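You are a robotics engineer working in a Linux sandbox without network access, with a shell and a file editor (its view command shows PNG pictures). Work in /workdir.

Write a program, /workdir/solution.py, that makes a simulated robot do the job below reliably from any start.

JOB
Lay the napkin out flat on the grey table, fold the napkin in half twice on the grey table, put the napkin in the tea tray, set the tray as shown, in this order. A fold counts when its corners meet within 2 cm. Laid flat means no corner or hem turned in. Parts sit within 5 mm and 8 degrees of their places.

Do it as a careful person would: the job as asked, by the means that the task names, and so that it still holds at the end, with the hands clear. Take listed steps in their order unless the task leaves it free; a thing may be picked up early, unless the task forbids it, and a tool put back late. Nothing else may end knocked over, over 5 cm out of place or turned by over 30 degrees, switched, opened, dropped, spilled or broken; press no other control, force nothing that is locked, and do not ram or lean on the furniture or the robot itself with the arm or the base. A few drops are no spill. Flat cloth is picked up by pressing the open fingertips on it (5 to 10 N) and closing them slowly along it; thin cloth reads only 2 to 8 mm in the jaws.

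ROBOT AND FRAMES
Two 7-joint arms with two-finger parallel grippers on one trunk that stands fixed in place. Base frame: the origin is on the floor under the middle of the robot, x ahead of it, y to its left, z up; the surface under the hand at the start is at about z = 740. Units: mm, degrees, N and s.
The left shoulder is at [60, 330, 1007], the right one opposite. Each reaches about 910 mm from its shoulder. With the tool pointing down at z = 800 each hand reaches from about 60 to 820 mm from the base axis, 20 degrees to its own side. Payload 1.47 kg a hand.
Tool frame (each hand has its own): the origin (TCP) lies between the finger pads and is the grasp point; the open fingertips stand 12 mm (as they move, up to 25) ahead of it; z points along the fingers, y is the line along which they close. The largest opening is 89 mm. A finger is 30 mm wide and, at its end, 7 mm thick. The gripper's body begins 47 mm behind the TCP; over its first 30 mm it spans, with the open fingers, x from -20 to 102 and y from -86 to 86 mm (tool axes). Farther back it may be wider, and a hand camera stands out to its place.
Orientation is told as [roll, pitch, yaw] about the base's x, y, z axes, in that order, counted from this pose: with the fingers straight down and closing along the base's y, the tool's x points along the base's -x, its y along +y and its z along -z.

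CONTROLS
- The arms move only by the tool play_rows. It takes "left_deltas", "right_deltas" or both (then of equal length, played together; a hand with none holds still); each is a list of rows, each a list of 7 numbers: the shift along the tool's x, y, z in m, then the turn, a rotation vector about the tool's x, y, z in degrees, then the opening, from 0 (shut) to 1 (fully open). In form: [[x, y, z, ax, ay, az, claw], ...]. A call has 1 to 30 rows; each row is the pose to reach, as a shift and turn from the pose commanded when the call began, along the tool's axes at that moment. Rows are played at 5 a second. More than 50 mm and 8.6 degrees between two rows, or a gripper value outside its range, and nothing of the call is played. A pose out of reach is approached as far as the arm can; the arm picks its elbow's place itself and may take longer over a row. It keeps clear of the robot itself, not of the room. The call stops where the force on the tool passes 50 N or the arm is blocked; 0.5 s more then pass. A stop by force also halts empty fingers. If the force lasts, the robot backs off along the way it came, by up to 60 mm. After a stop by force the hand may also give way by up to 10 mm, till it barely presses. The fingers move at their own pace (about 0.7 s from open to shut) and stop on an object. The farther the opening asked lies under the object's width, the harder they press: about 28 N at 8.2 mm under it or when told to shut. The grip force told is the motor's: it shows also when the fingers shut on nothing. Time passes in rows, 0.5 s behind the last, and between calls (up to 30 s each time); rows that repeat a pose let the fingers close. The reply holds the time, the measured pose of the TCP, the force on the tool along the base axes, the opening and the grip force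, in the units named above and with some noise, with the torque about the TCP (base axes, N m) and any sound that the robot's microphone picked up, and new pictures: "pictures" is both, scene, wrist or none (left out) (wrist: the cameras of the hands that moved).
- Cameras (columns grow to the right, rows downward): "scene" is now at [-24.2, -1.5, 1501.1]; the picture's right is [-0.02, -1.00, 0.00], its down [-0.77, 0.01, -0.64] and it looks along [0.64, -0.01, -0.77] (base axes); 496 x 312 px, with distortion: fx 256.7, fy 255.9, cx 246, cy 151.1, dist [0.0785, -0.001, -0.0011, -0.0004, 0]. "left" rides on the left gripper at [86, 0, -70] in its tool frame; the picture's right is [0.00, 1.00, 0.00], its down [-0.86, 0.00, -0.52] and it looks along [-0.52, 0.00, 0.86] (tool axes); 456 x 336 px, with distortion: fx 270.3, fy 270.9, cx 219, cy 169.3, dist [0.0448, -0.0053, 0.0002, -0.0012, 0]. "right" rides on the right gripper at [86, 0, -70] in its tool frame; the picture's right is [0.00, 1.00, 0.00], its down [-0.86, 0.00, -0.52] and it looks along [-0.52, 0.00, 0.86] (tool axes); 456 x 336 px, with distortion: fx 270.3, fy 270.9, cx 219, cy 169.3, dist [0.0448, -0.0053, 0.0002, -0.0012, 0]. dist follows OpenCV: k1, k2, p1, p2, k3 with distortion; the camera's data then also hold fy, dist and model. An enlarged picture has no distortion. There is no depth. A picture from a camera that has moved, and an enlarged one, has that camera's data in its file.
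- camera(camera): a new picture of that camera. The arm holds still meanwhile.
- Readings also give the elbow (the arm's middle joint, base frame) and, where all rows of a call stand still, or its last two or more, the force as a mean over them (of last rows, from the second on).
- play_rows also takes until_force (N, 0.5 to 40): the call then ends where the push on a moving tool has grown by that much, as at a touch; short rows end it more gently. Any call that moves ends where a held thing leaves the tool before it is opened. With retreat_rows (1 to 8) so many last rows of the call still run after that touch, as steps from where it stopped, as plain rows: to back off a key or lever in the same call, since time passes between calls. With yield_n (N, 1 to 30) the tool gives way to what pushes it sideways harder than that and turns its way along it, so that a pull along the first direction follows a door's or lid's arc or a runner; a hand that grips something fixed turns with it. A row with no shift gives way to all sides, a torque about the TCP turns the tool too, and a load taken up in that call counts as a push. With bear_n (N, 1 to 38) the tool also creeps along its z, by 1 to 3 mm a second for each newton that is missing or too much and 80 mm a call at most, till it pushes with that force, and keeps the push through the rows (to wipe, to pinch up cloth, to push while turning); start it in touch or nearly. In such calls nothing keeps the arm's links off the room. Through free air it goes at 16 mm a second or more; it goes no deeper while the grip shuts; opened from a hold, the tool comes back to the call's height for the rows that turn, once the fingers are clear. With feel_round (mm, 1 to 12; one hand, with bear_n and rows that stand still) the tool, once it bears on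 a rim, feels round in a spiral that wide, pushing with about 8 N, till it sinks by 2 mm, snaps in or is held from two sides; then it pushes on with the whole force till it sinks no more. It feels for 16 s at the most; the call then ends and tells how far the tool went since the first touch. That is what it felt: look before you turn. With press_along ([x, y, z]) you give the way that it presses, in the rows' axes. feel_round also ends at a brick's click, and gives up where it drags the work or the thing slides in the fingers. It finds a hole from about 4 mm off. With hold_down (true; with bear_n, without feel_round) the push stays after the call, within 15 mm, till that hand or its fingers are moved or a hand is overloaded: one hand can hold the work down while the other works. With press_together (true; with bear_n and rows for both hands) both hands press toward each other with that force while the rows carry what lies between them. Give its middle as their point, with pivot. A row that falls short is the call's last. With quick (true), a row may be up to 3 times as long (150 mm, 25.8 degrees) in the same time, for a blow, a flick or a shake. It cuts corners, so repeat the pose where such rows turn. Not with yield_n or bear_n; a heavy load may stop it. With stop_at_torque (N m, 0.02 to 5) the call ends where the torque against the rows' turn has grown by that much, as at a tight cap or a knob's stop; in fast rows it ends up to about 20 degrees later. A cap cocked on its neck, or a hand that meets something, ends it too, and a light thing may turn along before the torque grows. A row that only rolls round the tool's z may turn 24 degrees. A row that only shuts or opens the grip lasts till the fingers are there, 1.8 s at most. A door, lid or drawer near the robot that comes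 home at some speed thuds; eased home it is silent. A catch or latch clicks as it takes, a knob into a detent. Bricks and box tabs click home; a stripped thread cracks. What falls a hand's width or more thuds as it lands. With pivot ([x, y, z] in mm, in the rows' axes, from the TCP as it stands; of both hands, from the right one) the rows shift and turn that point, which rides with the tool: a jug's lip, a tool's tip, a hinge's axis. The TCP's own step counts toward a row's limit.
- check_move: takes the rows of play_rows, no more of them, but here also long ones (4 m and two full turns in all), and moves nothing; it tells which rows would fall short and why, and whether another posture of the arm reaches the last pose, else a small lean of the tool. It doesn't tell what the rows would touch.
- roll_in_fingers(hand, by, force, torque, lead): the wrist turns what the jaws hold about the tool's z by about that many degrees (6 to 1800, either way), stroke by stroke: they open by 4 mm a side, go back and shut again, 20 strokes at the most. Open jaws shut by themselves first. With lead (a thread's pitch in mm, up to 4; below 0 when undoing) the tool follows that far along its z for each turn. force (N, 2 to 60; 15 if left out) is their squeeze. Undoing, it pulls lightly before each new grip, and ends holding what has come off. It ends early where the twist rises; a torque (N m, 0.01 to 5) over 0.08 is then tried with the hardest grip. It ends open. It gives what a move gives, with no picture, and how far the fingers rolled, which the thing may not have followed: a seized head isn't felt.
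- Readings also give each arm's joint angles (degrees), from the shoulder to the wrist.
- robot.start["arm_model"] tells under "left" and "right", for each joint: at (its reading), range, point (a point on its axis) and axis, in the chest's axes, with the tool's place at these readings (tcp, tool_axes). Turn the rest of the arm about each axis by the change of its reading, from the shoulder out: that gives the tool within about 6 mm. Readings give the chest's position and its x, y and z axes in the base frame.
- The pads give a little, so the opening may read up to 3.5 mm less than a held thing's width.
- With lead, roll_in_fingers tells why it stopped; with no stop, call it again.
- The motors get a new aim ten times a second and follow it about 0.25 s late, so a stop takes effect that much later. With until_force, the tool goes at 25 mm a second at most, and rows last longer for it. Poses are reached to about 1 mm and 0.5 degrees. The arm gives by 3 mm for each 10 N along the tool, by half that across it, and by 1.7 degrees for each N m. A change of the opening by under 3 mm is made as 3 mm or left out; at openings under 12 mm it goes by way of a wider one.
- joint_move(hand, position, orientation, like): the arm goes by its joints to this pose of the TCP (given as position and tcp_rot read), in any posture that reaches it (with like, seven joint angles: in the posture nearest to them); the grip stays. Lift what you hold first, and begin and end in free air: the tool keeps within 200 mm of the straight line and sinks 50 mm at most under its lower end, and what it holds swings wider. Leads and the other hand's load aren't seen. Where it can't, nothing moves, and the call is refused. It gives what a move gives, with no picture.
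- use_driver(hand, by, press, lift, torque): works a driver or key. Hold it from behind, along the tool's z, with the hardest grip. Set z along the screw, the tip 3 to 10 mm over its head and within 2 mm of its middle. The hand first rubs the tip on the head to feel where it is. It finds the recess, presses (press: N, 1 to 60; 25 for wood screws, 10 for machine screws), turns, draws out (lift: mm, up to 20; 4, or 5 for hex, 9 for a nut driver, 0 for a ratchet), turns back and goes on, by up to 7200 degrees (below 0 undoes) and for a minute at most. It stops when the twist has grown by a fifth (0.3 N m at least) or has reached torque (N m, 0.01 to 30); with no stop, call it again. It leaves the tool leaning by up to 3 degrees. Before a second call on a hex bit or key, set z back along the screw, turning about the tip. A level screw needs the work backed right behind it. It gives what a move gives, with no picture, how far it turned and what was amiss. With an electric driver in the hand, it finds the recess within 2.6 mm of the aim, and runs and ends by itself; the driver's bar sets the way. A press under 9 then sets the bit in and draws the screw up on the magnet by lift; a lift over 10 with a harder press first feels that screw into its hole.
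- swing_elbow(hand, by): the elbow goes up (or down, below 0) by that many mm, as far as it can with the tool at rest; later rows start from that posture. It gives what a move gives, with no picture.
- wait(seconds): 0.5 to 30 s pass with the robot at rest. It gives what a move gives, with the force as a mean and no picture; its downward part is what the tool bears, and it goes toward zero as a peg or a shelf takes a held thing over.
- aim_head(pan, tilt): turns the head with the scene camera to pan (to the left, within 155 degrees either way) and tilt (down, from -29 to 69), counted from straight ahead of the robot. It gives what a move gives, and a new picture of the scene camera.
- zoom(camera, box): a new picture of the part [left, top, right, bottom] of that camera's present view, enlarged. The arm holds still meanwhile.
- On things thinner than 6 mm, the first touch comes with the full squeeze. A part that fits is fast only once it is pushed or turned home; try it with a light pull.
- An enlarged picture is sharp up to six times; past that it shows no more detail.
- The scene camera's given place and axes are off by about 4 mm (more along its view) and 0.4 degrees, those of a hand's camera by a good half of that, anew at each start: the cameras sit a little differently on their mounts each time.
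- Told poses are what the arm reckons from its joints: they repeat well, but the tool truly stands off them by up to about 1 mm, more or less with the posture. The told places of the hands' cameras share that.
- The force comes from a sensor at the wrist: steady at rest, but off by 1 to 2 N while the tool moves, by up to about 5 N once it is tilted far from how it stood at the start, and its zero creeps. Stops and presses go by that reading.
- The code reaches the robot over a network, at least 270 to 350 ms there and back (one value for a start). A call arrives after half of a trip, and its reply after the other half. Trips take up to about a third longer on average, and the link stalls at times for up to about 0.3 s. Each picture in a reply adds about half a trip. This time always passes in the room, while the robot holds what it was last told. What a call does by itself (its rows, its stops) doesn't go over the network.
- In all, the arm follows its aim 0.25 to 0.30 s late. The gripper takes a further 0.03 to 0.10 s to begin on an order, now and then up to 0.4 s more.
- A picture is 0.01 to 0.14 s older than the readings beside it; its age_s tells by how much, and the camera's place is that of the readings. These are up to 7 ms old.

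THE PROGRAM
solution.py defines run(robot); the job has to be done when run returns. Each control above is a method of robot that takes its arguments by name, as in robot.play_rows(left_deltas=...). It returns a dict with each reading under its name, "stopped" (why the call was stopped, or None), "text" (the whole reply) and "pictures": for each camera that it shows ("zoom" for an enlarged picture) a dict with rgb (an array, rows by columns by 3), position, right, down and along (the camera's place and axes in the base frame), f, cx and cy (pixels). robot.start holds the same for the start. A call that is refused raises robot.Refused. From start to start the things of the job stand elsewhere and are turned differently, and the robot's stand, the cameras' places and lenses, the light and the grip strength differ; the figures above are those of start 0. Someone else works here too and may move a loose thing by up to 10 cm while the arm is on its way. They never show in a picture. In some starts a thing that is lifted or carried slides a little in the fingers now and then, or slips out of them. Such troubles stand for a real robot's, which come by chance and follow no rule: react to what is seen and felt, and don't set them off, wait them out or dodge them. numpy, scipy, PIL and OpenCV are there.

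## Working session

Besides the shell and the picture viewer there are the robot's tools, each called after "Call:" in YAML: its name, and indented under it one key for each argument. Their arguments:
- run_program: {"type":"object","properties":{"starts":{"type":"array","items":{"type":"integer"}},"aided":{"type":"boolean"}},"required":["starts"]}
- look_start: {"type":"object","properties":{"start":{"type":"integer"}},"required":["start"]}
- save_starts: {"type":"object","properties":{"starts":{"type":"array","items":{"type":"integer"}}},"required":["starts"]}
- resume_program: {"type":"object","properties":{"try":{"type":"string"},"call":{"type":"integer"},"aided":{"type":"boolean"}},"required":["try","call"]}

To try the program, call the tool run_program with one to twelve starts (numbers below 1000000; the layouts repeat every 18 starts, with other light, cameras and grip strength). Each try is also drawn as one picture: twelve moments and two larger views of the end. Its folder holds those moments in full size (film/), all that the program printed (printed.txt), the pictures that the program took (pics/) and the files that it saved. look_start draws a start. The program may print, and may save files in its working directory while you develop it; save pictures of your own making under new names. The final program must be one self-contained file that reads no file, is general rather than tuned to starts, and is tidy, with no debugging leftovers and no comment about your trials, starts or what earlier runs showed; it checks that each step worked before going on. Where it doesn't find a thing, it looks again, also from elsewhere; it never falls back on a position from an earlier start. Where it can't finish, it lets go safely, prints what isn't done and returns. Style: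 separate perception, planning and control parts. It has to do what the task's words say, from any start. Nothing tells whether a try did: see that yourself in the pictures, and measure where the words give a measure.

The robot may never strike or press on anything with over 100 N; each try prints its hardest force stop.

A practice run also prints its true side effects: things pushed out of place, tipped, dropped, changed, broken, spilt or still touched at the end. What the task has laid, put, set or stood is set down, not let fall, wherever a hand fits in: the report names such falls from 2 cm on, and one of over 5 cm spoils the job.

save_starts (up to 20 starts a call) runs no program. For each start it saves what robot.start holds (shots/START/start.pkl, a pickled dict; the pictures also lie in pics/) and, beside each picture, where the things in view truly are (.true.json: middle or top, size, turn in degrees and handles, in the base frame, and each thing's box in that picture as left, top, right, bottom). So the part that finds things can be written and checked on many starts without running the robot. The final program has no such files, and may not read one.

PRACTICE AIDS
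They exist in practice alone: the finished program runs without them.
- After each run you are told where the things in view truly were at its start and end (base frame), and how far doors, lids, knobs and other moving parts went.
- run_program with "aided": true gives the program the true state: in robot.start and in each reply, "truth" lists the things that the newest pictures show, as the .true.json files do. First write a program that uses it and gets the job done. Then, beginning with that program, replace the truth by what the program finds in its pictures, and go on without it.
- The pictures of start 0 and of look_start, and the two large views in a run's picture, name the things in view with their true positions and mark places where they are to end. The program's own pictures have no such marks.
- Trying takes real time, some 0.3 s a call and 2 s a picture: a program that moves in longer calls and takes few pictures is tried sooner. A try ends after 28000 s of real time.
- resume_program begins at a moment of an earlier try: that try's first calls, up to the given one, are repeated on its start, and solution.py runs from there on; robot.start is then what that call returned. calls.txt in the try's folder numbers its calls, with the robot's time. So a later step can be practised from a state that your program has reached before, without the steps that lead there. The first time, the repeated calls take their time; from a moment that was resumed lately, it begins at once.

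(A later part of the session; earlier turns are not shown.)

Call:
run_program:
  starts: [342,343,344,345,346,349,350,351,353,355,357,358]

```text
start 342: the program ran to its end; ended at 600 s after 259 calls; force stops 0; side effects: none; picture: runs/078_start342/film.png
truly, at the start (base frame, mm): napkin middle [649.0, 396.0, 759.0], its own corners [[604.0, 395.0, 742.0], [635.0, 484.0, 752.0], [712.0, 349.0, 785.0], [630.0, 299.0, 741.0]], 28% lying open; grey table top [750.0, -35.0, 740.0], turned 90.0 degrees; tea tray top [669.0, -277.0, 745.0], turned -94.0 degrees; tea tray middle [672.0, -228.0, 749.0], turned -94.0 degrees; red saucer middle [492.0, -37.0, 756.0], turned -118.0 degrees; green tea beaker middle [492.0, -218.0, 774.0], turned -90.0 degrees; red saucer middle [492.0, -146.0, 756.0], turned -90.0 degrees; green tea beaker middle [492.0, -286.0, 774.0], turned -90.0 degrees; copper tea caddy middle [492.0, -354.0, 779.0], turned -90.0 degrees; cup board middle [492.0, -210.0, 744.0], turned -90.0 degrees
truly, at the end (base frame, mm): napkin middle [670.0, -271.0, 747.0], its own corners [[733.0, -349.0, 747.0], [733.0, -342.0, 746.0], [737.0, -344.0, 748.0], [733.0, -350.0, 748.0]], 27% lying open; grey table top [750.0, -35.0, 740.0], turned 90.0 degrees; tea tray top [669.0, -277.0, 745.0], turned -94.0 degrees; tea tray middle [672.0, -228.0, 749.0], turned -94.0 degrees; red saucer middle [606.0, -115.0, 752.0], turned 145.0 degrees; green tea beaker middle [751.0, -124.0, 779.0], turned -157.0 degrees; green tea beaker middle [604.0, -115.0, 779.0], turned -158.0 degrees; copper tea caddy middle [680.0, -119.0, 775.0], turned -89.0 degrees; cup board middle [489.0, -210.0, 744.0], turned -89.0 degrees
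truly, parts that move: green mailer left front ear turns from 90 (shut) to 0 (open) degrees: -0 at the start, -0 to -0 on the way, -0 at the end
Done: the napkin lies folded in the tray, and the tray is set.

start 343: the program ran to its end; ended at 576 s after 254 calls; force stops 0; side effects: none; picture: runs/078_start343/film.png
truly, at the start (base frame, mm): napkin middle [562.0, 254.0, 758.0], its own corners [[488.0, 256.0, 741.0], [553.0, 337.0, 747.0], [694.0, 296.0, 741.0], [535.0, 155.0, 741.0]], 33% lying open; grey table top [700.0, -185.0, 740.0], turned 90.0 degrees; tea tray top [642.0, -423.0, 745.0], turned -92.0 degrees; tea tray middle [644.0, -373.0, 749.0], turned -92.0 degrees; red saucer middle [444.0, -207.0, 756.0], turned -89.0 degrees; green tea beaker middle [446.0, -354.0, 774.0], turned -89.0 degrees; red saucer middle [445.0, -282.0, 756.0], turned -89.0 degrees; green tea beaker middle [447.0, -422.0, 774.0], turned -89.0 degrees; copper tea caddy middle [456.0, -545.0, 774.0], turned 178.0 degrees; cup board middle [446.0, -346.0, 744.0], turned -89.0 degrees
truly, at the end (base frame, mm): napkin middle [638.0, -410.0, 747.0], its own corners [[708.0, -483.0, 746.0], [709.0, -477.0, 746.0], [708.0, -477.0, 748.0], [706.0, -485.0, 746.0]], 26% lying open; grey table top [700.0, -185.0, 740.0], turned 90.0 degrees; tea tray top [642.0, -423.0, 745.0], turned -92.0 degrees; tea tray middle [644.0, -373.0, 749.0], turned -92.0 degrees; red saucer middle [574.0, -263.0, 752.0], turned -179.0 degrees; green tea beaker middle [720.0, -269.0, 779.0], turned -28.0 degrees; red saucer middle [721.0, -269.0, 752.0], turned -178.0 degrees; green tea beaker middle [572.0, -264.0, 779.0], turned -68.0 degrees; copper tea caddy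 middle [649.0, -266.0, 775.0], turned -101.0 degrees; cup board middle [446.0, -346.0, 744.0], turned -89.0 degrees
Done: the napkin lies folded in the tray, and the tray is set.

start 344: the program ran to its end; ended at 571 s after 255 calls; force stops 0; side effects: none; picture: runs/078_start344/film.png
truly, at the start (base frame, mm): napkin middle [491.0, 306.0, 759.0], its own corners [[437.0, 329.0, 741.0], [508.0, 400.0, 746.0], [609.0, 294.0, 745.0], [447.0, 232.0, 743.0]], 34% lying open; grey table top [650.0, -185.0, 740.0], turned 90.0 degrees; tea tray top [599.0, -429.0, 745.0], turned -93.0 degrees; tea tray middle [602.0, -379.0, 749.0], turned -93.0 degrees; red saucer middle [407.0, -182.0, 755.0], turned -28.0 degrees; green tea beaker middle [392.0, -368.0, 774.0], turned -90.0 degrees; red saucer middle [392.0, -296.0, 756.0], turned -90.0 degrees; green tea beaker middle [401.0, -592.0, 765.0], turned -126.0 degrees; copper tea caddy middle [392.0, -504.0, 779.0], turned -90.0 degrees; cup board middle [392.0, -360.0, 744.0], turned -90.0 degrees
truly, at the end (base frame, mm): napkin middle [595.0, -419.0, 747.0], its own corners [[659.0, -497.0, 748.0], [659.0, -490.0, 746.0], [663.0, -491.0, 752.0], [659.0, -498.0, 752.0]], 27% lying open; grey table top [650.0, -185.0, 740.0], turned 90.0 degrees; tea tray top [599.0, -429.0, 745.0], turned -93.0 degrees; tea tray middle [602.0, -379.0, 749.0], turned -93.0 degrees; red saucer middle [680.0, -275.0, 752.0], turned -102.0 degrees; green tea beaker middle [680.0, -273.0, 779.0], turned -36.0 degrees; red saucer middle [534.0, -267.0, 752.0], turned -178.0 degrees; green tea beaker middle [534.0, -267.0, 779.0], turned -92.0 degrees; copper tea caddy middle [609.0, -270.0,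 775.0], turned -66.0 degrees; cup board middle [388.0, -359.0, 744.0], turned -89.0 degrees
Done: the napkin lies folded in the tray, and the tray is set.

start 345: the program ran to its end; ended at 628 s after 274 calls; force stops 0; side effects: none; picture: runs/078_start345/film.png
truly, at the start (base frame, mm): napkin middle [423.0, 373.0, 759.0], its own corners [[384.0, 388.0, 741.0], [456.0, 447.0, 746.0], [547.0, 358.0, 755.0], [359.0, 281.0, 741.0]], 33% lying open; grey table top [600.0, -85.0, 740.0], turned 90.0 degrees; tea tray top [528.0, -315.0, 745.0], turned -90.0 degrees; tea tray middle [528.0, -265.0, 749.0], turned -90.0 degrees; red saucer middle [530.0, -32.0, 747.0], turned -64.0 degrees; green tea beaker middle [342.0, -268.0, 774.0], turned -90.0 degrees; red saucer middle [342.0, -196.0, 756.0], turned -90.0 degrees; green tea beaker middle [360.0, -370.0, 774.0], turned 72.0 degrees; copper tea caddy middle [386.0, -475.0, 770.0], turned 126.0 degrees; cup board middle [342.0, -260.0, 744.0], turned -90.0 degrees; tea tray leaflet middle [793.0, 39.0, 873.0], turned -94.0 degrees
truly, at the end (base frame, mm): napkin middle [526.0, -300.0, 748.0], its own corners [[594.0, -373.0, 747.0], [593.0, -368.0, 746.0], [599.0, -367.0, 748.0], [594.0, -373.0, 748.0]], 27% lying open; grey table top [600.0, -85.0, 740.0], turned 90.0 degrees; tea tray top [528.0, -315.0, 745.0], turned -90.0 degrees; tea tray middle [528.0, -265.0, 749.0], turned -90.0 degrees; red saucer middle [601.0, -158.0, 752.0], turned -98.0 degrees; green tea beaker middle [601.0, -159.0, 779.0], turned -143.0 degrees; red saucer middle [455.0, -157.0, 752.0], turned 173.0 degrees; green tea beaker middle [454.0, -157.0, 779.0], turned 39.0 degrees; copper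 tea caddy middle [528.0, -158.0, 775.0], turned 150.0 degrees; cup board middle [342.0, -260.0, 744.0], turned -90.0 degrees
Done: the napkin lies folded in the tray, and the tray is set.

start 346: the program ran to its end; ended at 626 s after 270 calls; force stops 0; side effects: none; picture: runs/078_start346/film.png
truly, at the start (base frame, mm): napkin middle [588.0, 355.0, 759.0], its own corners [[508.0, 356.0, 741.0], [582.0, 435.0, 751.0], [721.0, 398.0, 741.0], [540.0, 274.0, 742.0]], 32% lying open; grey table top [700.0, -85.0, 740.0], turned 90.0 degrees; tea tray top [625.0, -358.0, 745.0], turned -88.0 degrees; tea tray middle [624.0, -308.0, 749.0], turned -88.0 degrees; red saucer middle [458.0, -86.0, 756.0], turned -73.0 degrees; green tea beaker middle [442.0, -268.0, 774.0], turned -90.0 degrees; red saucer middle [442.0, -196.0, 756.0], turned -90.0 degrees; green tea beaker middle [442.0, -336.0, 774.0], turned -90.0 degrees; copper tea caddy middle [442.0, -404.0, 779.0], turned -90.0 degrees; cup board middle [442.0, -260.0, 744.0], turned -90.0 degrees
truly, at the end (base frame, mm): napkin middle [625.0, -343.0, 747.0], its own corners [[697.0, -411.0, 746.0], [697.0, -406.0, 746.0], [700.0, -407.0, 748.0], [699.0, -413.0, 747.0]], 27% lying open; grey table top [700.0, -85.0, 740.0], turned 90.0 degrees; tea tray top [625.0, -357.0, 745.0], turned -88.0 degrees; tea tray middle [624.0, -307.0, 749.0], turned -88.0 degrees; red saucer middle [547.0, -202.0, 752.0], turned -132.0 degrees; green tea beaker middle [691.0, -195.0, 779.0], turned -157.0 degrees; red saucer middle [692.0, -196.0, 752.0], turned -178.0 degrees; green tea beaker middle [547.0, -200.0, 779.0], turned -26.0 degrees; copper tea caddy middle [620.0, -198.0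, 775.0], turned -77.0 degrees; cup board middle [438.0, -260.0, 744.0], turned -89.0 degrees
Done: the napkin lies folded in the tray, and the tray is set.

start 349: the program ran to its end; ended at 665 s after 286 calls; force stops 0; side effects: none; picture: runs/078_start349/film.png
truly, at the start (base frame, mm): napkin middle [511.0, 256.0, 761.0], its own corners [[458.0, 283.0, 741.0], [546.0, 337.0, 746.0], [605.0, 231.0, 767.0], [462.0, 174.0, 742.0]], 33% lying open; grey table top [650.0, -235.0, 740.0], turned 90.0 degrees; tea tray top [607.0, -469.0, 745.0], turned -90.0 degrees; tea tray middle [607.0, -419.0, 749.0], turned -90.0 degrees; red saucer middle [392.0, -270.0, 756.0], turned -90.0 degrees; green tea beaker middle [415.0, -419.0, 774.0], turned -19.0 degrees; red saucer middle [392.0, -346.0, 756.0], turned -90.0 degrees; green tea beaker middle [417.0, -639.0, 765.0], turned -41.0 degrees; copper tea caddy middle [469.0, -495.0, 771.0], turned 71.0 degrees; cup board middle [392.0, -410.0, 744.0], turned -90.0 degrees
truly, at the end (base frame, mm): napkin middle [608.0, -455.0, 748.0], its own corners [[678.0, -526.0, 747.0], [676.0, -519.0, 746.0], [683.0, -523.0, 748.0], [677.0, -526.0, 748.0]], 27% lying open; grey table top [650.0, -235.0, 740.0], turned 90.0 degrees; tea tray top [607.0, -469.0, 745.0], turned -90.0 degrees; tea tray middle [607.0, -419.0, 749.0], turned -90.0 degrees; red saucer middle [533.0, -310.0, 752.0], turned 179.0 degrees; green tea beaker middle [681.0, -309.0, 779.0], turned -5.0 degrees; red saucer middle [681.0, -310.0, 752.0], turned -9.0 degrees; green tea beaker middle [535.0, -309.0, 779.0], turned 0.0 degrees; copper tea caddy middle [606.0, -311.0, 775.0], turned 43.0 degrees; cup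 board middle [392.0, -410.0, 744.0], turned -90.0 degrees
Done: the napkin lies folded in the tray, and the tray is set.

start 350: the program ran to its end; ended at 785 s after 352 calls; force stops 0; side effects: none; picture: runs/078_start350/film.png
truly, at the start (base frame, mm): napkin middle [606.0, 389.0, 758.0], its own corners [[557.0, 414.0, 741.0], [623.0, 482.0, 755.0], [736.0, 383.0, 741.0], [553.0, 331.0, 741.0]], 33% lying open; grey table top [800.0, -85.0, 740.0], turned 90.0 degrees; tea tray top [740.0, -330.0, 745.0], turned -95.0 degrees; tea tray middle [744.0, -280.0, 749.0], turned -95.0 degrees; red saucer middle [606.0, -27.0, 747.0], turned 66.0 degrees; green tea beaker middle [542.0, -281.0, 774.0], turned -89.0 degrees; red saucer middle [542.0, -209.0, 756.0], turned -89.0 degrees; green tea beaker middle [543.0, -349.0, 774.0], turned -89.0 degrees; copper tea caddy middle [557.0, -503.0, 762.0], turned -177.0 degrees; cup board middle [542.0, -273.0, 744.0], turned -89.0 degrees
truly, at the end (base frame, mm): napkin middle [739.0, -322.0, 748.0], its own corners [[815.0, -390.0, 746.0], [815.0, -378.0, 746.0], [807.0, -393.0, 751.0], [810.0, -390.0, 747.0]], 26% lying open; grey table top [800.0, -85.0, 740.0], turned 90.0 degrees; tea tray top [740.0, -330.0, 745.0], turned -95.0 degrees; tea tray middle [744.0, -280.0, 749.0], turned -95.0 degrees; green tea beaker middle [827.0, -177.0, 779.0], turned -158.0 degrees; red saucer middle [680.0, -165.0, 752.0], turned -178.0 degrees; green tea beaker middle [680.0, -165.0, 779.0], turned -92.0 degrees; copper tea caddy middle [753.0, -171.0, 775.0], turned -140.0 degrees; cup board middle [542.0, -273.0, 744.0], turned -89.0 degrees
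truly, parts that move: green mailer left front ear turns from 90 (shut) to 0 (open) degrees: -0 at the start, -0 to -0 on the way, -0 at the end
Done: the napkin lies folded in the tray, and the tray is set.

start 351: the program ran to its end; ended at 597 s after 283 calls; force stops 0; side effects: none; picture: runs/078_start351/film.png
truly, at the start (base frame, mm): napkin middle [492.0, 276.0, 756.0], its own corners [[419.0, 277.0, 741.0], [499.0, 358.0, 748.0], [640.0, 265.0, 741.0], [499.0, 182.0, 743.0]], 33% lying open; grey table top [600.0, -185.0, 740.0], turned 90.0 degrees; tea tray top [535.0, -421.0, 745.0], turned -93.0 degrees; tea tray middle [538.0, -371.0, 749.0], turned -93.0 degrees; red saucer middle [341.0, -187.0, 756.0], turned -21.0 degrees; green tea beaker middle [342.0, -368.0, 774.0], turned -90.0 degrees; red saucer middle [342.0, -296.0, 756.0], turned -90.0 degrees; green tea beaker middle [342.0, -436.0, 774.0], turned -90.0 degrees; copper tea caddy middle [391.0, -586.0, 770.0], turned 116.0 degrees; cup board middle [342.0, -360.0, 744.0], turned -90.0 degrees
truly, at the end (base frame, mm): napkin middle [527.0, -409.0, 747.0], its own corners [[592.0, -487.0, 747.0], [589.0, -478.0, 746.0], [597.0, -482.0, 747.0], [587.0, -486.0, 748.0]], 27% lying open; grey table top [600.0, -185.0, 740.0], turned 90.0 degrees; tea tray top [535.0, -421.0, 745.0], turned -93.0 degrees; tea tray middle [538.0, -371.0, 749.0], turned -93.0 degrees; red saucer middle [469.0, -259.0, 752.0], turned -103.0 degrees; green tea beaker middle [615.0, -265.0, 779.0], turned -25.0 degrees; red saucer middle [615.0, -266.0, 752.0], turned -179.0 degrees; green tea beaker middle [470.0, -258.0, 779.0], turned -54.0 degrees; copper tea caddy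 middle [391.0, -586.0, 770.0], turned 116.0 degrees; cup board middle [342.0, -360.0, 744.0], turned -90.0 degrees
Trying again: the caddy is not where it was seen.
Trying again: the caddy is not where it was seen.
Trying again: the caddy is not where it was seen.
Trying again: the caddy is not where it was seen.
Trying again: the caddy is not where it was seen.
Trying again: the caddy is not where it was seen.
Trying again: the caddy is not where it was seen.
Trying again: the caddy is not where it was seen.
Not done: the tray is not fully set, because the caddy is not where it was seen.

start 353: the program ran to its end; ended at 510 s after 247 calls; force stops 0; side effects: none; picture: runs/078_start353/film.png
truly, at the start (base frame, mm): napkin middle [587.0, 320.0, 757.0], its own corners [[526.0, 352.0, 740.0], [611.0, 405.0, 748.0], [722.0, 299.0, 741.0], [541.0, 239.0, 743.0]], 35% lying open; grey table top [700.0, -135.0, 740.0], turned 90.0 degrees; tea tray top [645.0, -408.0, 745.0], turned -95.0 degrees; tea tray middle [649.0, -358.0, 749.0], turned -95.0 degrees; red saucer middle [524.0, -80.0, 747.0], turned 177.0 degrees; green tea beaker middle [442.0, -318.0, 774.0], turned -90.0 degrees; red saucer middle [442.0, -246.0, 756.0], turned -90.0 degrees; green tea beaker middle [442.0, -386.0, 774.0], turned -90.0 degrees; copper tea caddy middle [442.0, -454.0, 779.0], turned -90.0 degrees; cup board middle [442.0, -310.0, 744.0], turned -90.0 degrees
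truly, at the end (base frame, mm): napkin middle [640.0, -399.0, 747.0], its own corners [[706.0, -476.0, 749.0], [704.0, -468.0, 746.0], [710.0, -470.0, 750.0], [693.0, -456.0, 751.0]], 27% lying open; grey table top [700.0, -135.0, 740.0], turned 90.0 degrees; tea tray top [645.0, -408.0, 745.0], turned -95.0 degrees; tea tray middle [649.0, -358.0, 749.0], turned -95.0 degrees; green tea beaker middle [731.0, -259.0, 779.0], turned -36.0 degrees; red saucer middle [585.0, -245.0, 752.0], turned -176.0 degrees; green tea beaker middle [584.0, -245.0, 779.0], turned -37.0 degrees; copper tea caddy middle [658.0, -252.0, 775.0], turned -82.0 degrees; cup board middle [442.0, -310.0, 744.0], turned -90.0 degrees
Done: the napkin lies folded in the tray, and the tray is set.

start 355: the program ran to its end; ended at 562 s after 254 calls; force stops 0; side effects: none; picture: runs/078_start355/film.png
truly, at the start (base frame, mm): napkin middle [653.0, 408.0, 758.0], its own corners [[547.0, 418.0, 741.0], [652.0, 494.0, 745.0], [792.0, 414.0, 741.0], [610.0, 330.0, 741.0]], 35% lying open; grey table top [750.0, -35.0, 740.0], turned 90.0 degrees; tea tray top [678.0, -306.0, 745.0], turned -97.0 degrees; tea tray middle [684.0, -256.0, 749.0], turned -97.0 degrees; red saucer middle [492.0, -70.0, 756.0], turned -90.0 degrees; green tea beaker middle [492.0, -218.0, 774.0], turned -90.0 degrees; red saucer middle [492.0, -146.0, 756.0], turned -90.0 degrees; green tea beaker middle [499.0, -433.0, 765.0], turned -7.0 degrees; copper tea caddy middle [501.0, -327.0, 779.0], turned 18.0 degrees; cup board middle [492.0, -210.0, 744.0], turned -90.0 degrees
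truly, at the end (base frame, mm): napkin middle [674.0, -290.0, 748.0], its own corners [[740.0, -370.0, 746.0], [720.0, -364.0, 745.0], [742.0, -363.0, 751.0], [734.0, -370.0, 753.0]], 27% lying open; grey table top [750.0, -35.0, 740.0], turned 90.0 degrees; tea tray top [678.0, -305.0, 745.0], turned -97.0 degrees; tea tray middle [684.0, -255.0, 749.0], turned -97.0 degrees; red saucer middle [623.0, -138.0, 752.0], turned 172.0 degrees; green tea beaker middle [769.0, -155.0, 779.0], turned -121.0 degrees; green tea beaker middle [624.0, -138.0, 779.0], turned 20.0 degrees; copper tea caddy middle [696.0, -148.0, 775.0], turned 10.0 degrees; cup board middle [492.0, -210.0, 744.0], turned -90.0 degrees
truly, parts that move: green mailer left front ear turns from 90 (shut) to 0 (open) degrees: -0 at the start, -0 to -0 on the way, -0 at the end; green mailer front wall turns from 90 (shut) to 0 (open) degrees: -0 at the start, -0 to -0 on the way, -0 at the end
Done: the napkin lies folded in the tray, and the tray is set.

start 357: the program ran to its end; ended at 603 s after 264 calls; force stops 0; side effects: none; picture: runs/078_start357/film.png
truly, at the start (base frame, mm): napkin middle [566.0, 354.0, 758.0], its own corners [[534.0, 374.0, 741.0], [585.0, 439.0, 748.0], [691.0, 336.0, 741.0], [519.0, 277.0, 741.0]], 33% lying open; grey table top [650.0, -85.0, 740.0], turned 90.0 degrees; tea tray top [598.0, -349.0, 745.0], turned -88.0 degrees; tea tray middle [596.0, -299.0, 749.0], turned -88.0 degrees; red saucer middle [406.0, -66.0, 752.0], turned 90.0 degrees; green tea beaker middle [408.0, -279.0, 774.0], turned -156.0 degrees; red saucer middle [396.0, -193.0, 756.0], turned -91.0 degrees; green tea beaker middle [416.0, -488.0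, 765.0], turned 171.0 degrees; copper tea caddy middle [408.0, -416.0, 779.0], turned 85.0 degrees; cup board middle [395.0, -257.0, 744.0], turned -91.0 degrees; tea tray leaflet middle [853.0, -17.0, 873.0], turned -94.0 degrees
truly, at the end (base frame, mm): napkin middle [598.0, -341.0, 747.0], its own corners [[672.0, -408.0, 747.0], [668.0, -407.0, 746.0], [672.0, -405.0, 752.0], [668.0, -410.0, 747.0]], 26% lying open; grey table top [650.0, -85.0, 740.0], turned 90.0 degrees; tea tray top [598.0, -349.0, 745.0], turned -88.0 degrees; tea tray middle [596.0, -299.0, 749.0], turned -88.0 degrees; red saucer middle [519.0, -194.0, 752.0], turned 6.0 degrees; green tea beaker middle [664.0, -189.0, 779.0], turned -162.0 degrees; red saucer middle [665.0, -189.0, 752.0], turned -169.0 degrees; green tea beaker middle [518.0, -195.0, 779.0], turned -133.0 degrees; copper tea caddy middle [591.0, -191.0, 775.0], turned 101.0 degrees; cup board middle [395.0, -257.0, 744.0], turned -91.0 degrees
Done: the napkin lies folded in the tray, and the tray is set.

start 358: the program ran to its end; ended at 698 s after 311 calls; force stops 0; side effects: none; picture: runs/078_start358/film.png
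truly, at the start (base frame, mm): napkin middle [506.0, 260.0, 761.0], its own corners [[473.0, 281.0, 744.0], [554.0, 330.0, 760.0], [616.0, 214.0, 742.0], [450.0, 187.0, 741.0]], 30% lying open; grey table top [650.0, -185.0, 740.0], turned 90.0 degrees; tea tray top [605.0, -416.0, 745.0], turned -86.0 degrees; tea tray middle [601.0, -366.0, 749.0], turned -86.0 degrees; red saucer middle [462.0, -110.0, 747.0], turned 64.0 degrees; green tea beaker middle [392.0, -368.0, 774.0], turned -90.0 degrees; red saucer middle [392.0, -296.0, 756.0], turned -90.0 degrees; green tea beaker middle [392.0, -436.0, 774.0], turned -90.0 degrees; copper tea caddy middle [418.0, -591.0, 762.0], turned -7.0 degrees; cup board middle [392.0, -360.0, 744.0], turned -90.0 degrees
truly, at the end (base frame, mm): napkin middle [605.0, -405.0, 747.0], its own corners [[678.0, -472.0, 747.0], [680.0, -464.0, 746.0], [682.0, -462.0, 753.0], [680.0, -472.0, 747.0]], 27% lying open; grey table top [650.0, -185.0, 740.0], turned 90.0 degrees; tea tray top [605.0, -417.0, 745.0], turned -86.0 degrees; tea tray middle [601.0, -367.0, 749.0], turned -86.0 degrees; red saucer middle [664.0, -255.0, 752.0], turned 42.0 degrees; green tea beaker middle [664.0, -255.0, 779.0], turned -9.0 degrees; red saucer middle [519.0, -266.0, 752.0], turned -2.0 degrees; green tea beaker middle [519.0, -267.0, 779.0], turned -68.0 degrees; copper tea caddy middle [594.0, -259.0, 775.0], turned 158.0 degrees; cup board middle [392.0, -360.0, 744.0], turned -90.0 degrees
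Trying again: the caddy is not in the fingers.
Done: the napkin lies folded in the tray, and the tray is set.
```

```bash
cd /workdir; ls runs/078_start351/pics/*right.png | tail -6 | xargs -n1 basename | tr '\n' ' '; for k in 353 355; do echo; ls runs/078_start$k/pics/*.png | xargs -n1 basename | sed 's/.png//; s/_left/L/; s/_right/R/' | tr '\n' ' ' | cut -c1-330; done
```

```text
313_right.png 315_right.png 317_right.png 320_right.png 322_right.png 324_right.png 
000L 000R 000_scene 004L 006L 014L 022L 030L 038L 046L 054L 056L 064L 074L 076L 079L 081L 088L 089R 098L 105L 116L 120R 123L 130L 146R 153R 155R 157R 160R 162R 164R 166R 168R 174R 181R 183R 185R 187R 193R 200R 202R 204R 206R 212R 218R 220R 223R 225R 230R 237R 239R 241R 243R 245R 251R 257R 259R 261R 264R 269R 275R 277R 280R 282R 

000L 000R 000_scene 004L 006L 015L 023L 025L 033L 041L 049L 057L 067L 069L 072L 074L 081L 082R 091L 099L 110L 113R 116L 123L 139R 146R 148R 151R 153R 155R 157R 159R 162R 168R 174R 176R 179R 181R 187R 193R 195R 197R 200R 205R 212R 217R 224R 226R 228R 230R 236R 242R 244R 246R 249R 251R 256R 263R 265R 267R 269R 271R 273R 275R 278R 
```

```bash
cd /workdir; wc -l src/*.py; cat src/00_head.py src/10_geometry.py src/20_pictures.py
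```

```text
   42 src/00_head.py
  128 src/10_geometry.py
  130 src/20_pictures.py
  190 src/22_napkin.py
  219 src/24_tea_set.py
  133 src/30_planning.py
  127 src/32_tea_plan.py
  146 src/40_control.py
  341 src/50_napkin_steps.py
  244 src/52_tray_steps.py
   36 src/60_job.py
 1736 total
"""Lay a napkin flat, fold it twice, put it in the tea tray and set the tray.

Parts: geometry, perception, planning, control, and the steps of the job.
Lengths are in mm, angles in degrees, places in the robot's base frame.
"""
from collections import Counter, namedtuple
from contextlib import suppress
from functools import partial
from itertools import product

import cv2
import numpy as np
from scipy import ndimage, optimize
from scipy.spatial.transform import Rotation

HANDS = ("left", "right")
SIDE = {"left": 1, "right": -1}
SHOULDER = {"left": np.array([60.0, 330.0, 1007.0]), "right": np.array([60.0, -330.0, 1007.0])}
LEFT_HAND_RANGE = (850.0, -77.0)            # the farthest ahead and to the right that it can press on the table
HAND_CAMERA = np.array([86.0, 0.0, -70.0])  # in the tool's frame
CAMERA_SLANT = 31.0                         # between the hand camera's view and the fingers
FINGER_DEPTH = 97.0                         # how far ahead of that camera the fingers are
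FULL_OPEN = 88.8
TABLE = 740.0                               # height of the table's top
NAPKIN = 294.0                              # side of the napkin
STRIPE = 6.0                                # width of its white stripes, one of which lies along a hem
STRIPE_PITCH = NAPKIN / 10
CORNERS = np.array([(1, 1), (-1, 1), (-1, -1), (1, -1)])
TRAY_SIZE = (230.0, 320.0)
TRAY_FLOOR = 5.0                            # over the table
TRAY_RIM = 18.0
BED_SIZE = (218.0, 208.0)                   # of the tray's compartment for the napkin


class Failed(Exception):
    """A step of the job could not be done."""


class Slipped(Failed):
    """What a hand held has left it."""


# ----------------------------------------------------------------------------
# Geometry
#
# A pose is an array [x, y, z, heading, lean_x, lean_y, opening]. The heading is the
# side on which the hand's camera sits, the lean is the way the fingers point away
# from straight down. Poses of this form can be blended linearly.
# ----------------------------------------------------------------------------

def unit(degrees):
    return np.array([np.cos(np.radians(degrees)), np.sin(np.radians(degrees))])


def azimuth(v):
    return float(np.degrees(np.arctan2(v[1], v[0])))


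def wrap(degrees, around=0.0):
    return (degrees - around + 180.0) % 360.0 - 180.0 + around


def distance(a, b):
    return float(np.linalg.norm(np.asarray(a, float) - b))


def leaning(lean):
    return Rotation.from_rotvec([lean[1], -lean[0], 0.0], degrees=True)


def tool_axes(heading, lean):
    """The tool's x, y and z as the columns of a matrix."""
    turn = leaning(lean) * Rotation.from_euler("z", heading, degrees=True)
    return turn.as_matrix() @ np.diag([1.0, -1.0, -1.0])


def axes_of(pose):
    return tool_axes(pose[3], pose[4:6])


def heading_and_lean(axes):
    along = axes[:, 2]
    lean = np.degrees(np.arctan2(np.hypot(*along[:2]), -along[2])) * unit(azimuth(along))
    return azimuth(leaning(lean).inv().apply(axes[:, 0])), lean


def finger_length(opening):
    """How far the fingertips stand ahead of the TCP: the fingers swing on links."""
    return np.sqrt(62.0 ** 2 - ((opening - 13.0) / 2) ** 2) - 36.8


def tcp_at(point, heading, lean=(0, 0), opening=0.0):
    return np.array([*point, heading, *lean, opening], float)


def pinch_at(point, heading, lean=(0, 0), opening=0.0):
    """The pose in which the fingertips, once shut, meet at the point."""
    return tcp_at(point - tool_axes(heading, lean)[:, 2] * finger_length(0.0), heading, lean, opening)


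def tips_at(point, heading, lean=(0, 0), opening=0.0):
    """The pose with the fingertips on either side of the point, their lowest edge at its height."""
    axes = tool_axes(heading, lean)
    tcp = point - axes[:, 2] * finger_length(opening)
    tcp[2] += 13.0 * abs(axes[2, 0]) + (opening / 2 + 5.0) * abs(axes[2, 1])
    return tcp_at(tcp, heading, lean, opening)


def lower_finger_at(point, heading, lean, opening):
    """The pose of a leaning tool with the inner edge of its lower fingertip at the point."""
    axes = tool_axes(heading, lean)
    upward = axes[:, 1] * np.sign(axes[2, 1])
    return tcp_at(point + upward * opening / 2 - axes[:, 2] * finger_length(opening), heading, lean, opening)


def camera_at(point, heading):
    """The pose in which the hand's camera is at the point and looks straight down."""
    lean = CAMERA_SLANT * unit(heading)
    return tcp_at(point - tool_axes(heading, lean) @ HAND_CAMERA, heading, lean, FULL_OPEN)


def over_table(xy, height):
    return np.array([xy[0], xy[1], TABLE + height])


def shifted(pose, by):
    return pose + np.r_[by, 0, 0, 0, 0]


def opened(pose, opening):
    return np.r_[pose[:6], opening]


def lean_to_reach(hand, point, spare=15.0):
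    """The least lean, away from the shoulder, with which the fingertips reach the point."""
    out = point[:2] - SHOULDER[hand][:2]
    for degrees in range(61):
        cos, sin = unit(degrees)
        wrist = (np.hypot(*out) - 76 * cos - 272 * sin, point[2] + 272 * cos - 76 * sin - SHOULDER[hand][2])
        if np.hypot(*wrist) < 648.0 - spare:
            break
    return degrees * unit(azimuth(out))


def arm_span(hand, pose):
    """How far the wrist is from the shoulder: the arm works well between 250 and 620."""
    along = axes_of(pose)[:, 2]
    wrist = pose[:3] - 247 * along - SHOULDER[hand]
    aside = np.linalg.norm(np.cross(wrist, along))
    return float(np.hypot(wrist @ along, aside - 76))


def hand_balls(pose):
    """Centres and radii of balls that wrap the fingers, the gripper, its camera and the wrist."""
    half = pose[6] / 2
    balls = [(92, 0, -78, 26), (62, 0, -110, 16), (-55, 0, -150, 25), (0, 0, -170, 48), (0, 0, -220, 52),
             (0, 0, -265, 55)]
    for side in (-1, 1):
        balls += [(0, side * (half + 4), 8, 18), (0, side * (half + 22), -40, 26), (0, side * 28, -80, 42),
                  (0, side * 28, -125, 42)]
    balls = np.array(balls, float)
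    return pose[:3] + balls[:, :3] @ axes_of(pose).T, balls[:, 3]


def gap_between(pose, other):
    (centres, radii), (other_centres, other_radii) = hand_balls(pose), hand_balls(other)
    spans = np.linalg.norm(centres[:, None] - other_centres[None], axis=2)
    return float((spans - radii[:, None] - other_radii[None]).min())


# ----------------------------------------------------------------------------
# Perception: pictures and the table
# ----------------------------------------------------------------------------

def project(picture, points):
    """Pixel places of points given in the base frame."""
    rays = np.asarray(points, float) - picture["position"]
    depth = np.maximum(rays @ picture["along"], 1e-3)
    x, y = rays @ picture["right"] / depth, rays @ picture["down"] / depth
    k1, k2, p1, p2, k3 = picture.get("dist", (0,) * 5)
    r2 = np.minimum(x * x + y * y, 4.0)
    gain = 1 + r2 * (k1 + r2 * (k2 + r2 * k3))
    x, y = (x * gain + 2 * p1 * x * y + p2 * (r2 + 2 * x * x), y * gain + p1 * (r2 + 2 * y * y) + 2 * p2 * x * y)
    return np.stack([picture["cx"] + picture["f"] * x, picture["cy"] + picture.get("fy", picture["f"]) * y], -1)


def sample(image, pixels):
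    """The image's values at any array of pixel places."""
    coordinates = [pixels[..., 1], pixels[..., 0]]
    if image.ndim == 2:
        return ndimage.map_coordinates(image, coordinates, output=float, order=1, mode="nearest")
    return np.stack([sample(image[..., k], pixels) for k in range(image.shape[2])], -1)


def tones(rgb):
    """Logarithms of brightness, red over green and green over blue: shade shifts only the first."""
    red, green, blue = np.moveaxis(np.log(np.asarray(rgb, np.float32) + 4), -1, 0)
    return np.stack([green, red - green, green - blue], -1)


def disc(radius):
    return cv2.getStructuringElement(cv2.MORPH_ELLIPSE, (2 * int(radius) + 1,) * 2)


def grown(mask, by):
    """The mask grown, or shrunk for a negative number, by so many pixels."""
    return (cv2.dilate if by > 0 else cv2.erode)(mask.astype(np.uint8), disc(abs(by))) > 0


def blobs(mask, least_area=1):
    """The mask's connected pieces, the largest first."""
    count, labels, stats, _ = cv2.connectedComponentsWithStats(mask.astype(np.uint8))
    areas = stats[:, cv2.CC_STAT_AREA]
    return [labels == k for k in sorted(range(1, count), key=lambda k: -areas[k]) if areas[k] >= least_area]


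def fit_line(along, across, tolerance):
    """Offset and slope of the line through most of the points, and the share of them on it."""
    slopes = np.linspace(-0.12, 0.12, 49)
    misses = [np.median(abs(across - s * along - np.median(across - s * along))) for s in slopes]
    slope = slopes[int(np.argmin(misses))]
    offset = np.median(across - slope * along)
    for _ in range(3):
        near = abs(across - offset - slope * along) < tolerance
        if near.sum() > 5:
            slope, offset = np.polyfit(along[near], across[near], 1)
    return offset, slope, near.mean()


class TopView:
    """A picture redrawn as if from straight above: columns run along x, rows along y."""

    def __init__(self, picture, centre, half, scale=1.0, height=TABLE, fingers=False):
        self.picture, self.scale, self.height = picture, scale, height
        self.origin = np.asarray(centre[:2], float) - half
        steps = np.arange(0, 2 * half, scale)
        self.x, self.y = np.meshgrid(self.origin[0] + steps, self.origin[1] + steps)
        pixels = project(picture, np.stack([self.x, self.y, np.full_like(self.x, height)], -1)).astype(np.float32)
        column, row = pixels[..., 0], pixels[..., 1]
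        rows, columns = picture["rgb"].shape[:2]
        self.seen = (column > 1) & (column < columns - 2) & (row > 1) & (row < rows - 2)
        self.rgb = cv2.remap(picture["rgb"], column, row, cv2.INTER_CUBIC, borderMode=cv2.BORDER_REPLICATE)
        self.tones = tones(cv2.GaussianBlur(self.rgb.astype(np.float32), (0, 0), 0.8))
        if fingers:
            beside = (row > 0.6 * rows) & (abs(column - picture["cx"]) > 0.16 * columns)
            black = (self.tones[..., 0] < np.median(self.tones[..., 0][self.seen]) - 0.6) & (self.tones[..., 1] < 0.25)
            self.seen &= ~grown(beside & black, 5 / scale)

    def place(self, pixels):
        return self.origin + np.asarray(pixels, float) * self.scale

    def pixel(self, places):
        return (np.asarray(places, float) - self.origin) / self.scale

    def at(self, image, places):
        return sample(image, self.pixel(places))

    def places(self, mask):
        return np.stack([self.x[mask], self.y[mask]], 1)


class Edge(namedtuple("Edge", "offset slope")):
    """An edge of the table: x as a function of y for the near one, y of x for the left one."""

    def __call__(self, along):
        return self.offset + self.slope * along


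def find_edge(view, inside, hidden, side):
    """The first long straight step in colour, going from a point on the table to its near or left side."""
    arrange = (lambda a: a[:, ::-1]) if side == "near" else (lambda a: np.swapaxes(a, 0, 1))
    outward, along = (view.x, view.y) if side == "near" else (view.y, view.x)
    start = inside[0 if side == "near" else 1]
    outward, along = arrange(outward)[0], arrange(along)[:, 0]
    colours = ndimage.gaussian_filter(arrange(view.tones) * [1.0, 2.0, 2.0], (2, 0, 0))
    step = np.linalg.norm(ndimage.gaussian_filter1d(colours, 1.5, axis=1, order=1), axis=2) / view.scale
    usable = arrange(grown(view.seen, -4) & ~grown(hidden, 14 / view.scale))
    strong = ndimage.maximum_filter1d(step > 0.035, 5, axis=1) & usable
    first = int(np.argmin(abs(outward - start)))
    rows = np.arange(len(along))
    best = []
    for slope in np.linspace(-0.1, 0.1, 21):
        columns = np.arange(len(outward))[None] + np.round(slope * (rows - rows.mean())).astype(int)[:, None]
        columns = np.clip(columns, 0, len(outward) - 1)
        hits = strong[rows[:, None], columns].sum(0) * view.scale
        room = usable[rows[:, None], columns].sum(0) * view.scale
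        best += [(k, hits[k], columns[:, k]) for k in np.flatnonzero((hits > 120) & (hits > 0.55 * room)) if k > first]
    if not best:
        return None
    nearest = min(k for k, _, _ in best)
    line = max((c for c in best if c[0] < nearest + 16 / view.scale), key=lambda c: c[1])[2]
    points = []
    for row in np.flatnonzero(strong[rows, line]):
        window = np.arange(max(line[row] - 5, 0), min(line[row] + 6, len(outward)))
        weights = np.maximum(step[row, window] - 0.6 * step[row, window].max(), 0)
        points.append((along[row], np.average(outward[window], weights=weights + 1e-9)))
    offset, slope, _ = fit_line(*np.transpose(points), 1.5)
    return Edge(offset, slope)
```

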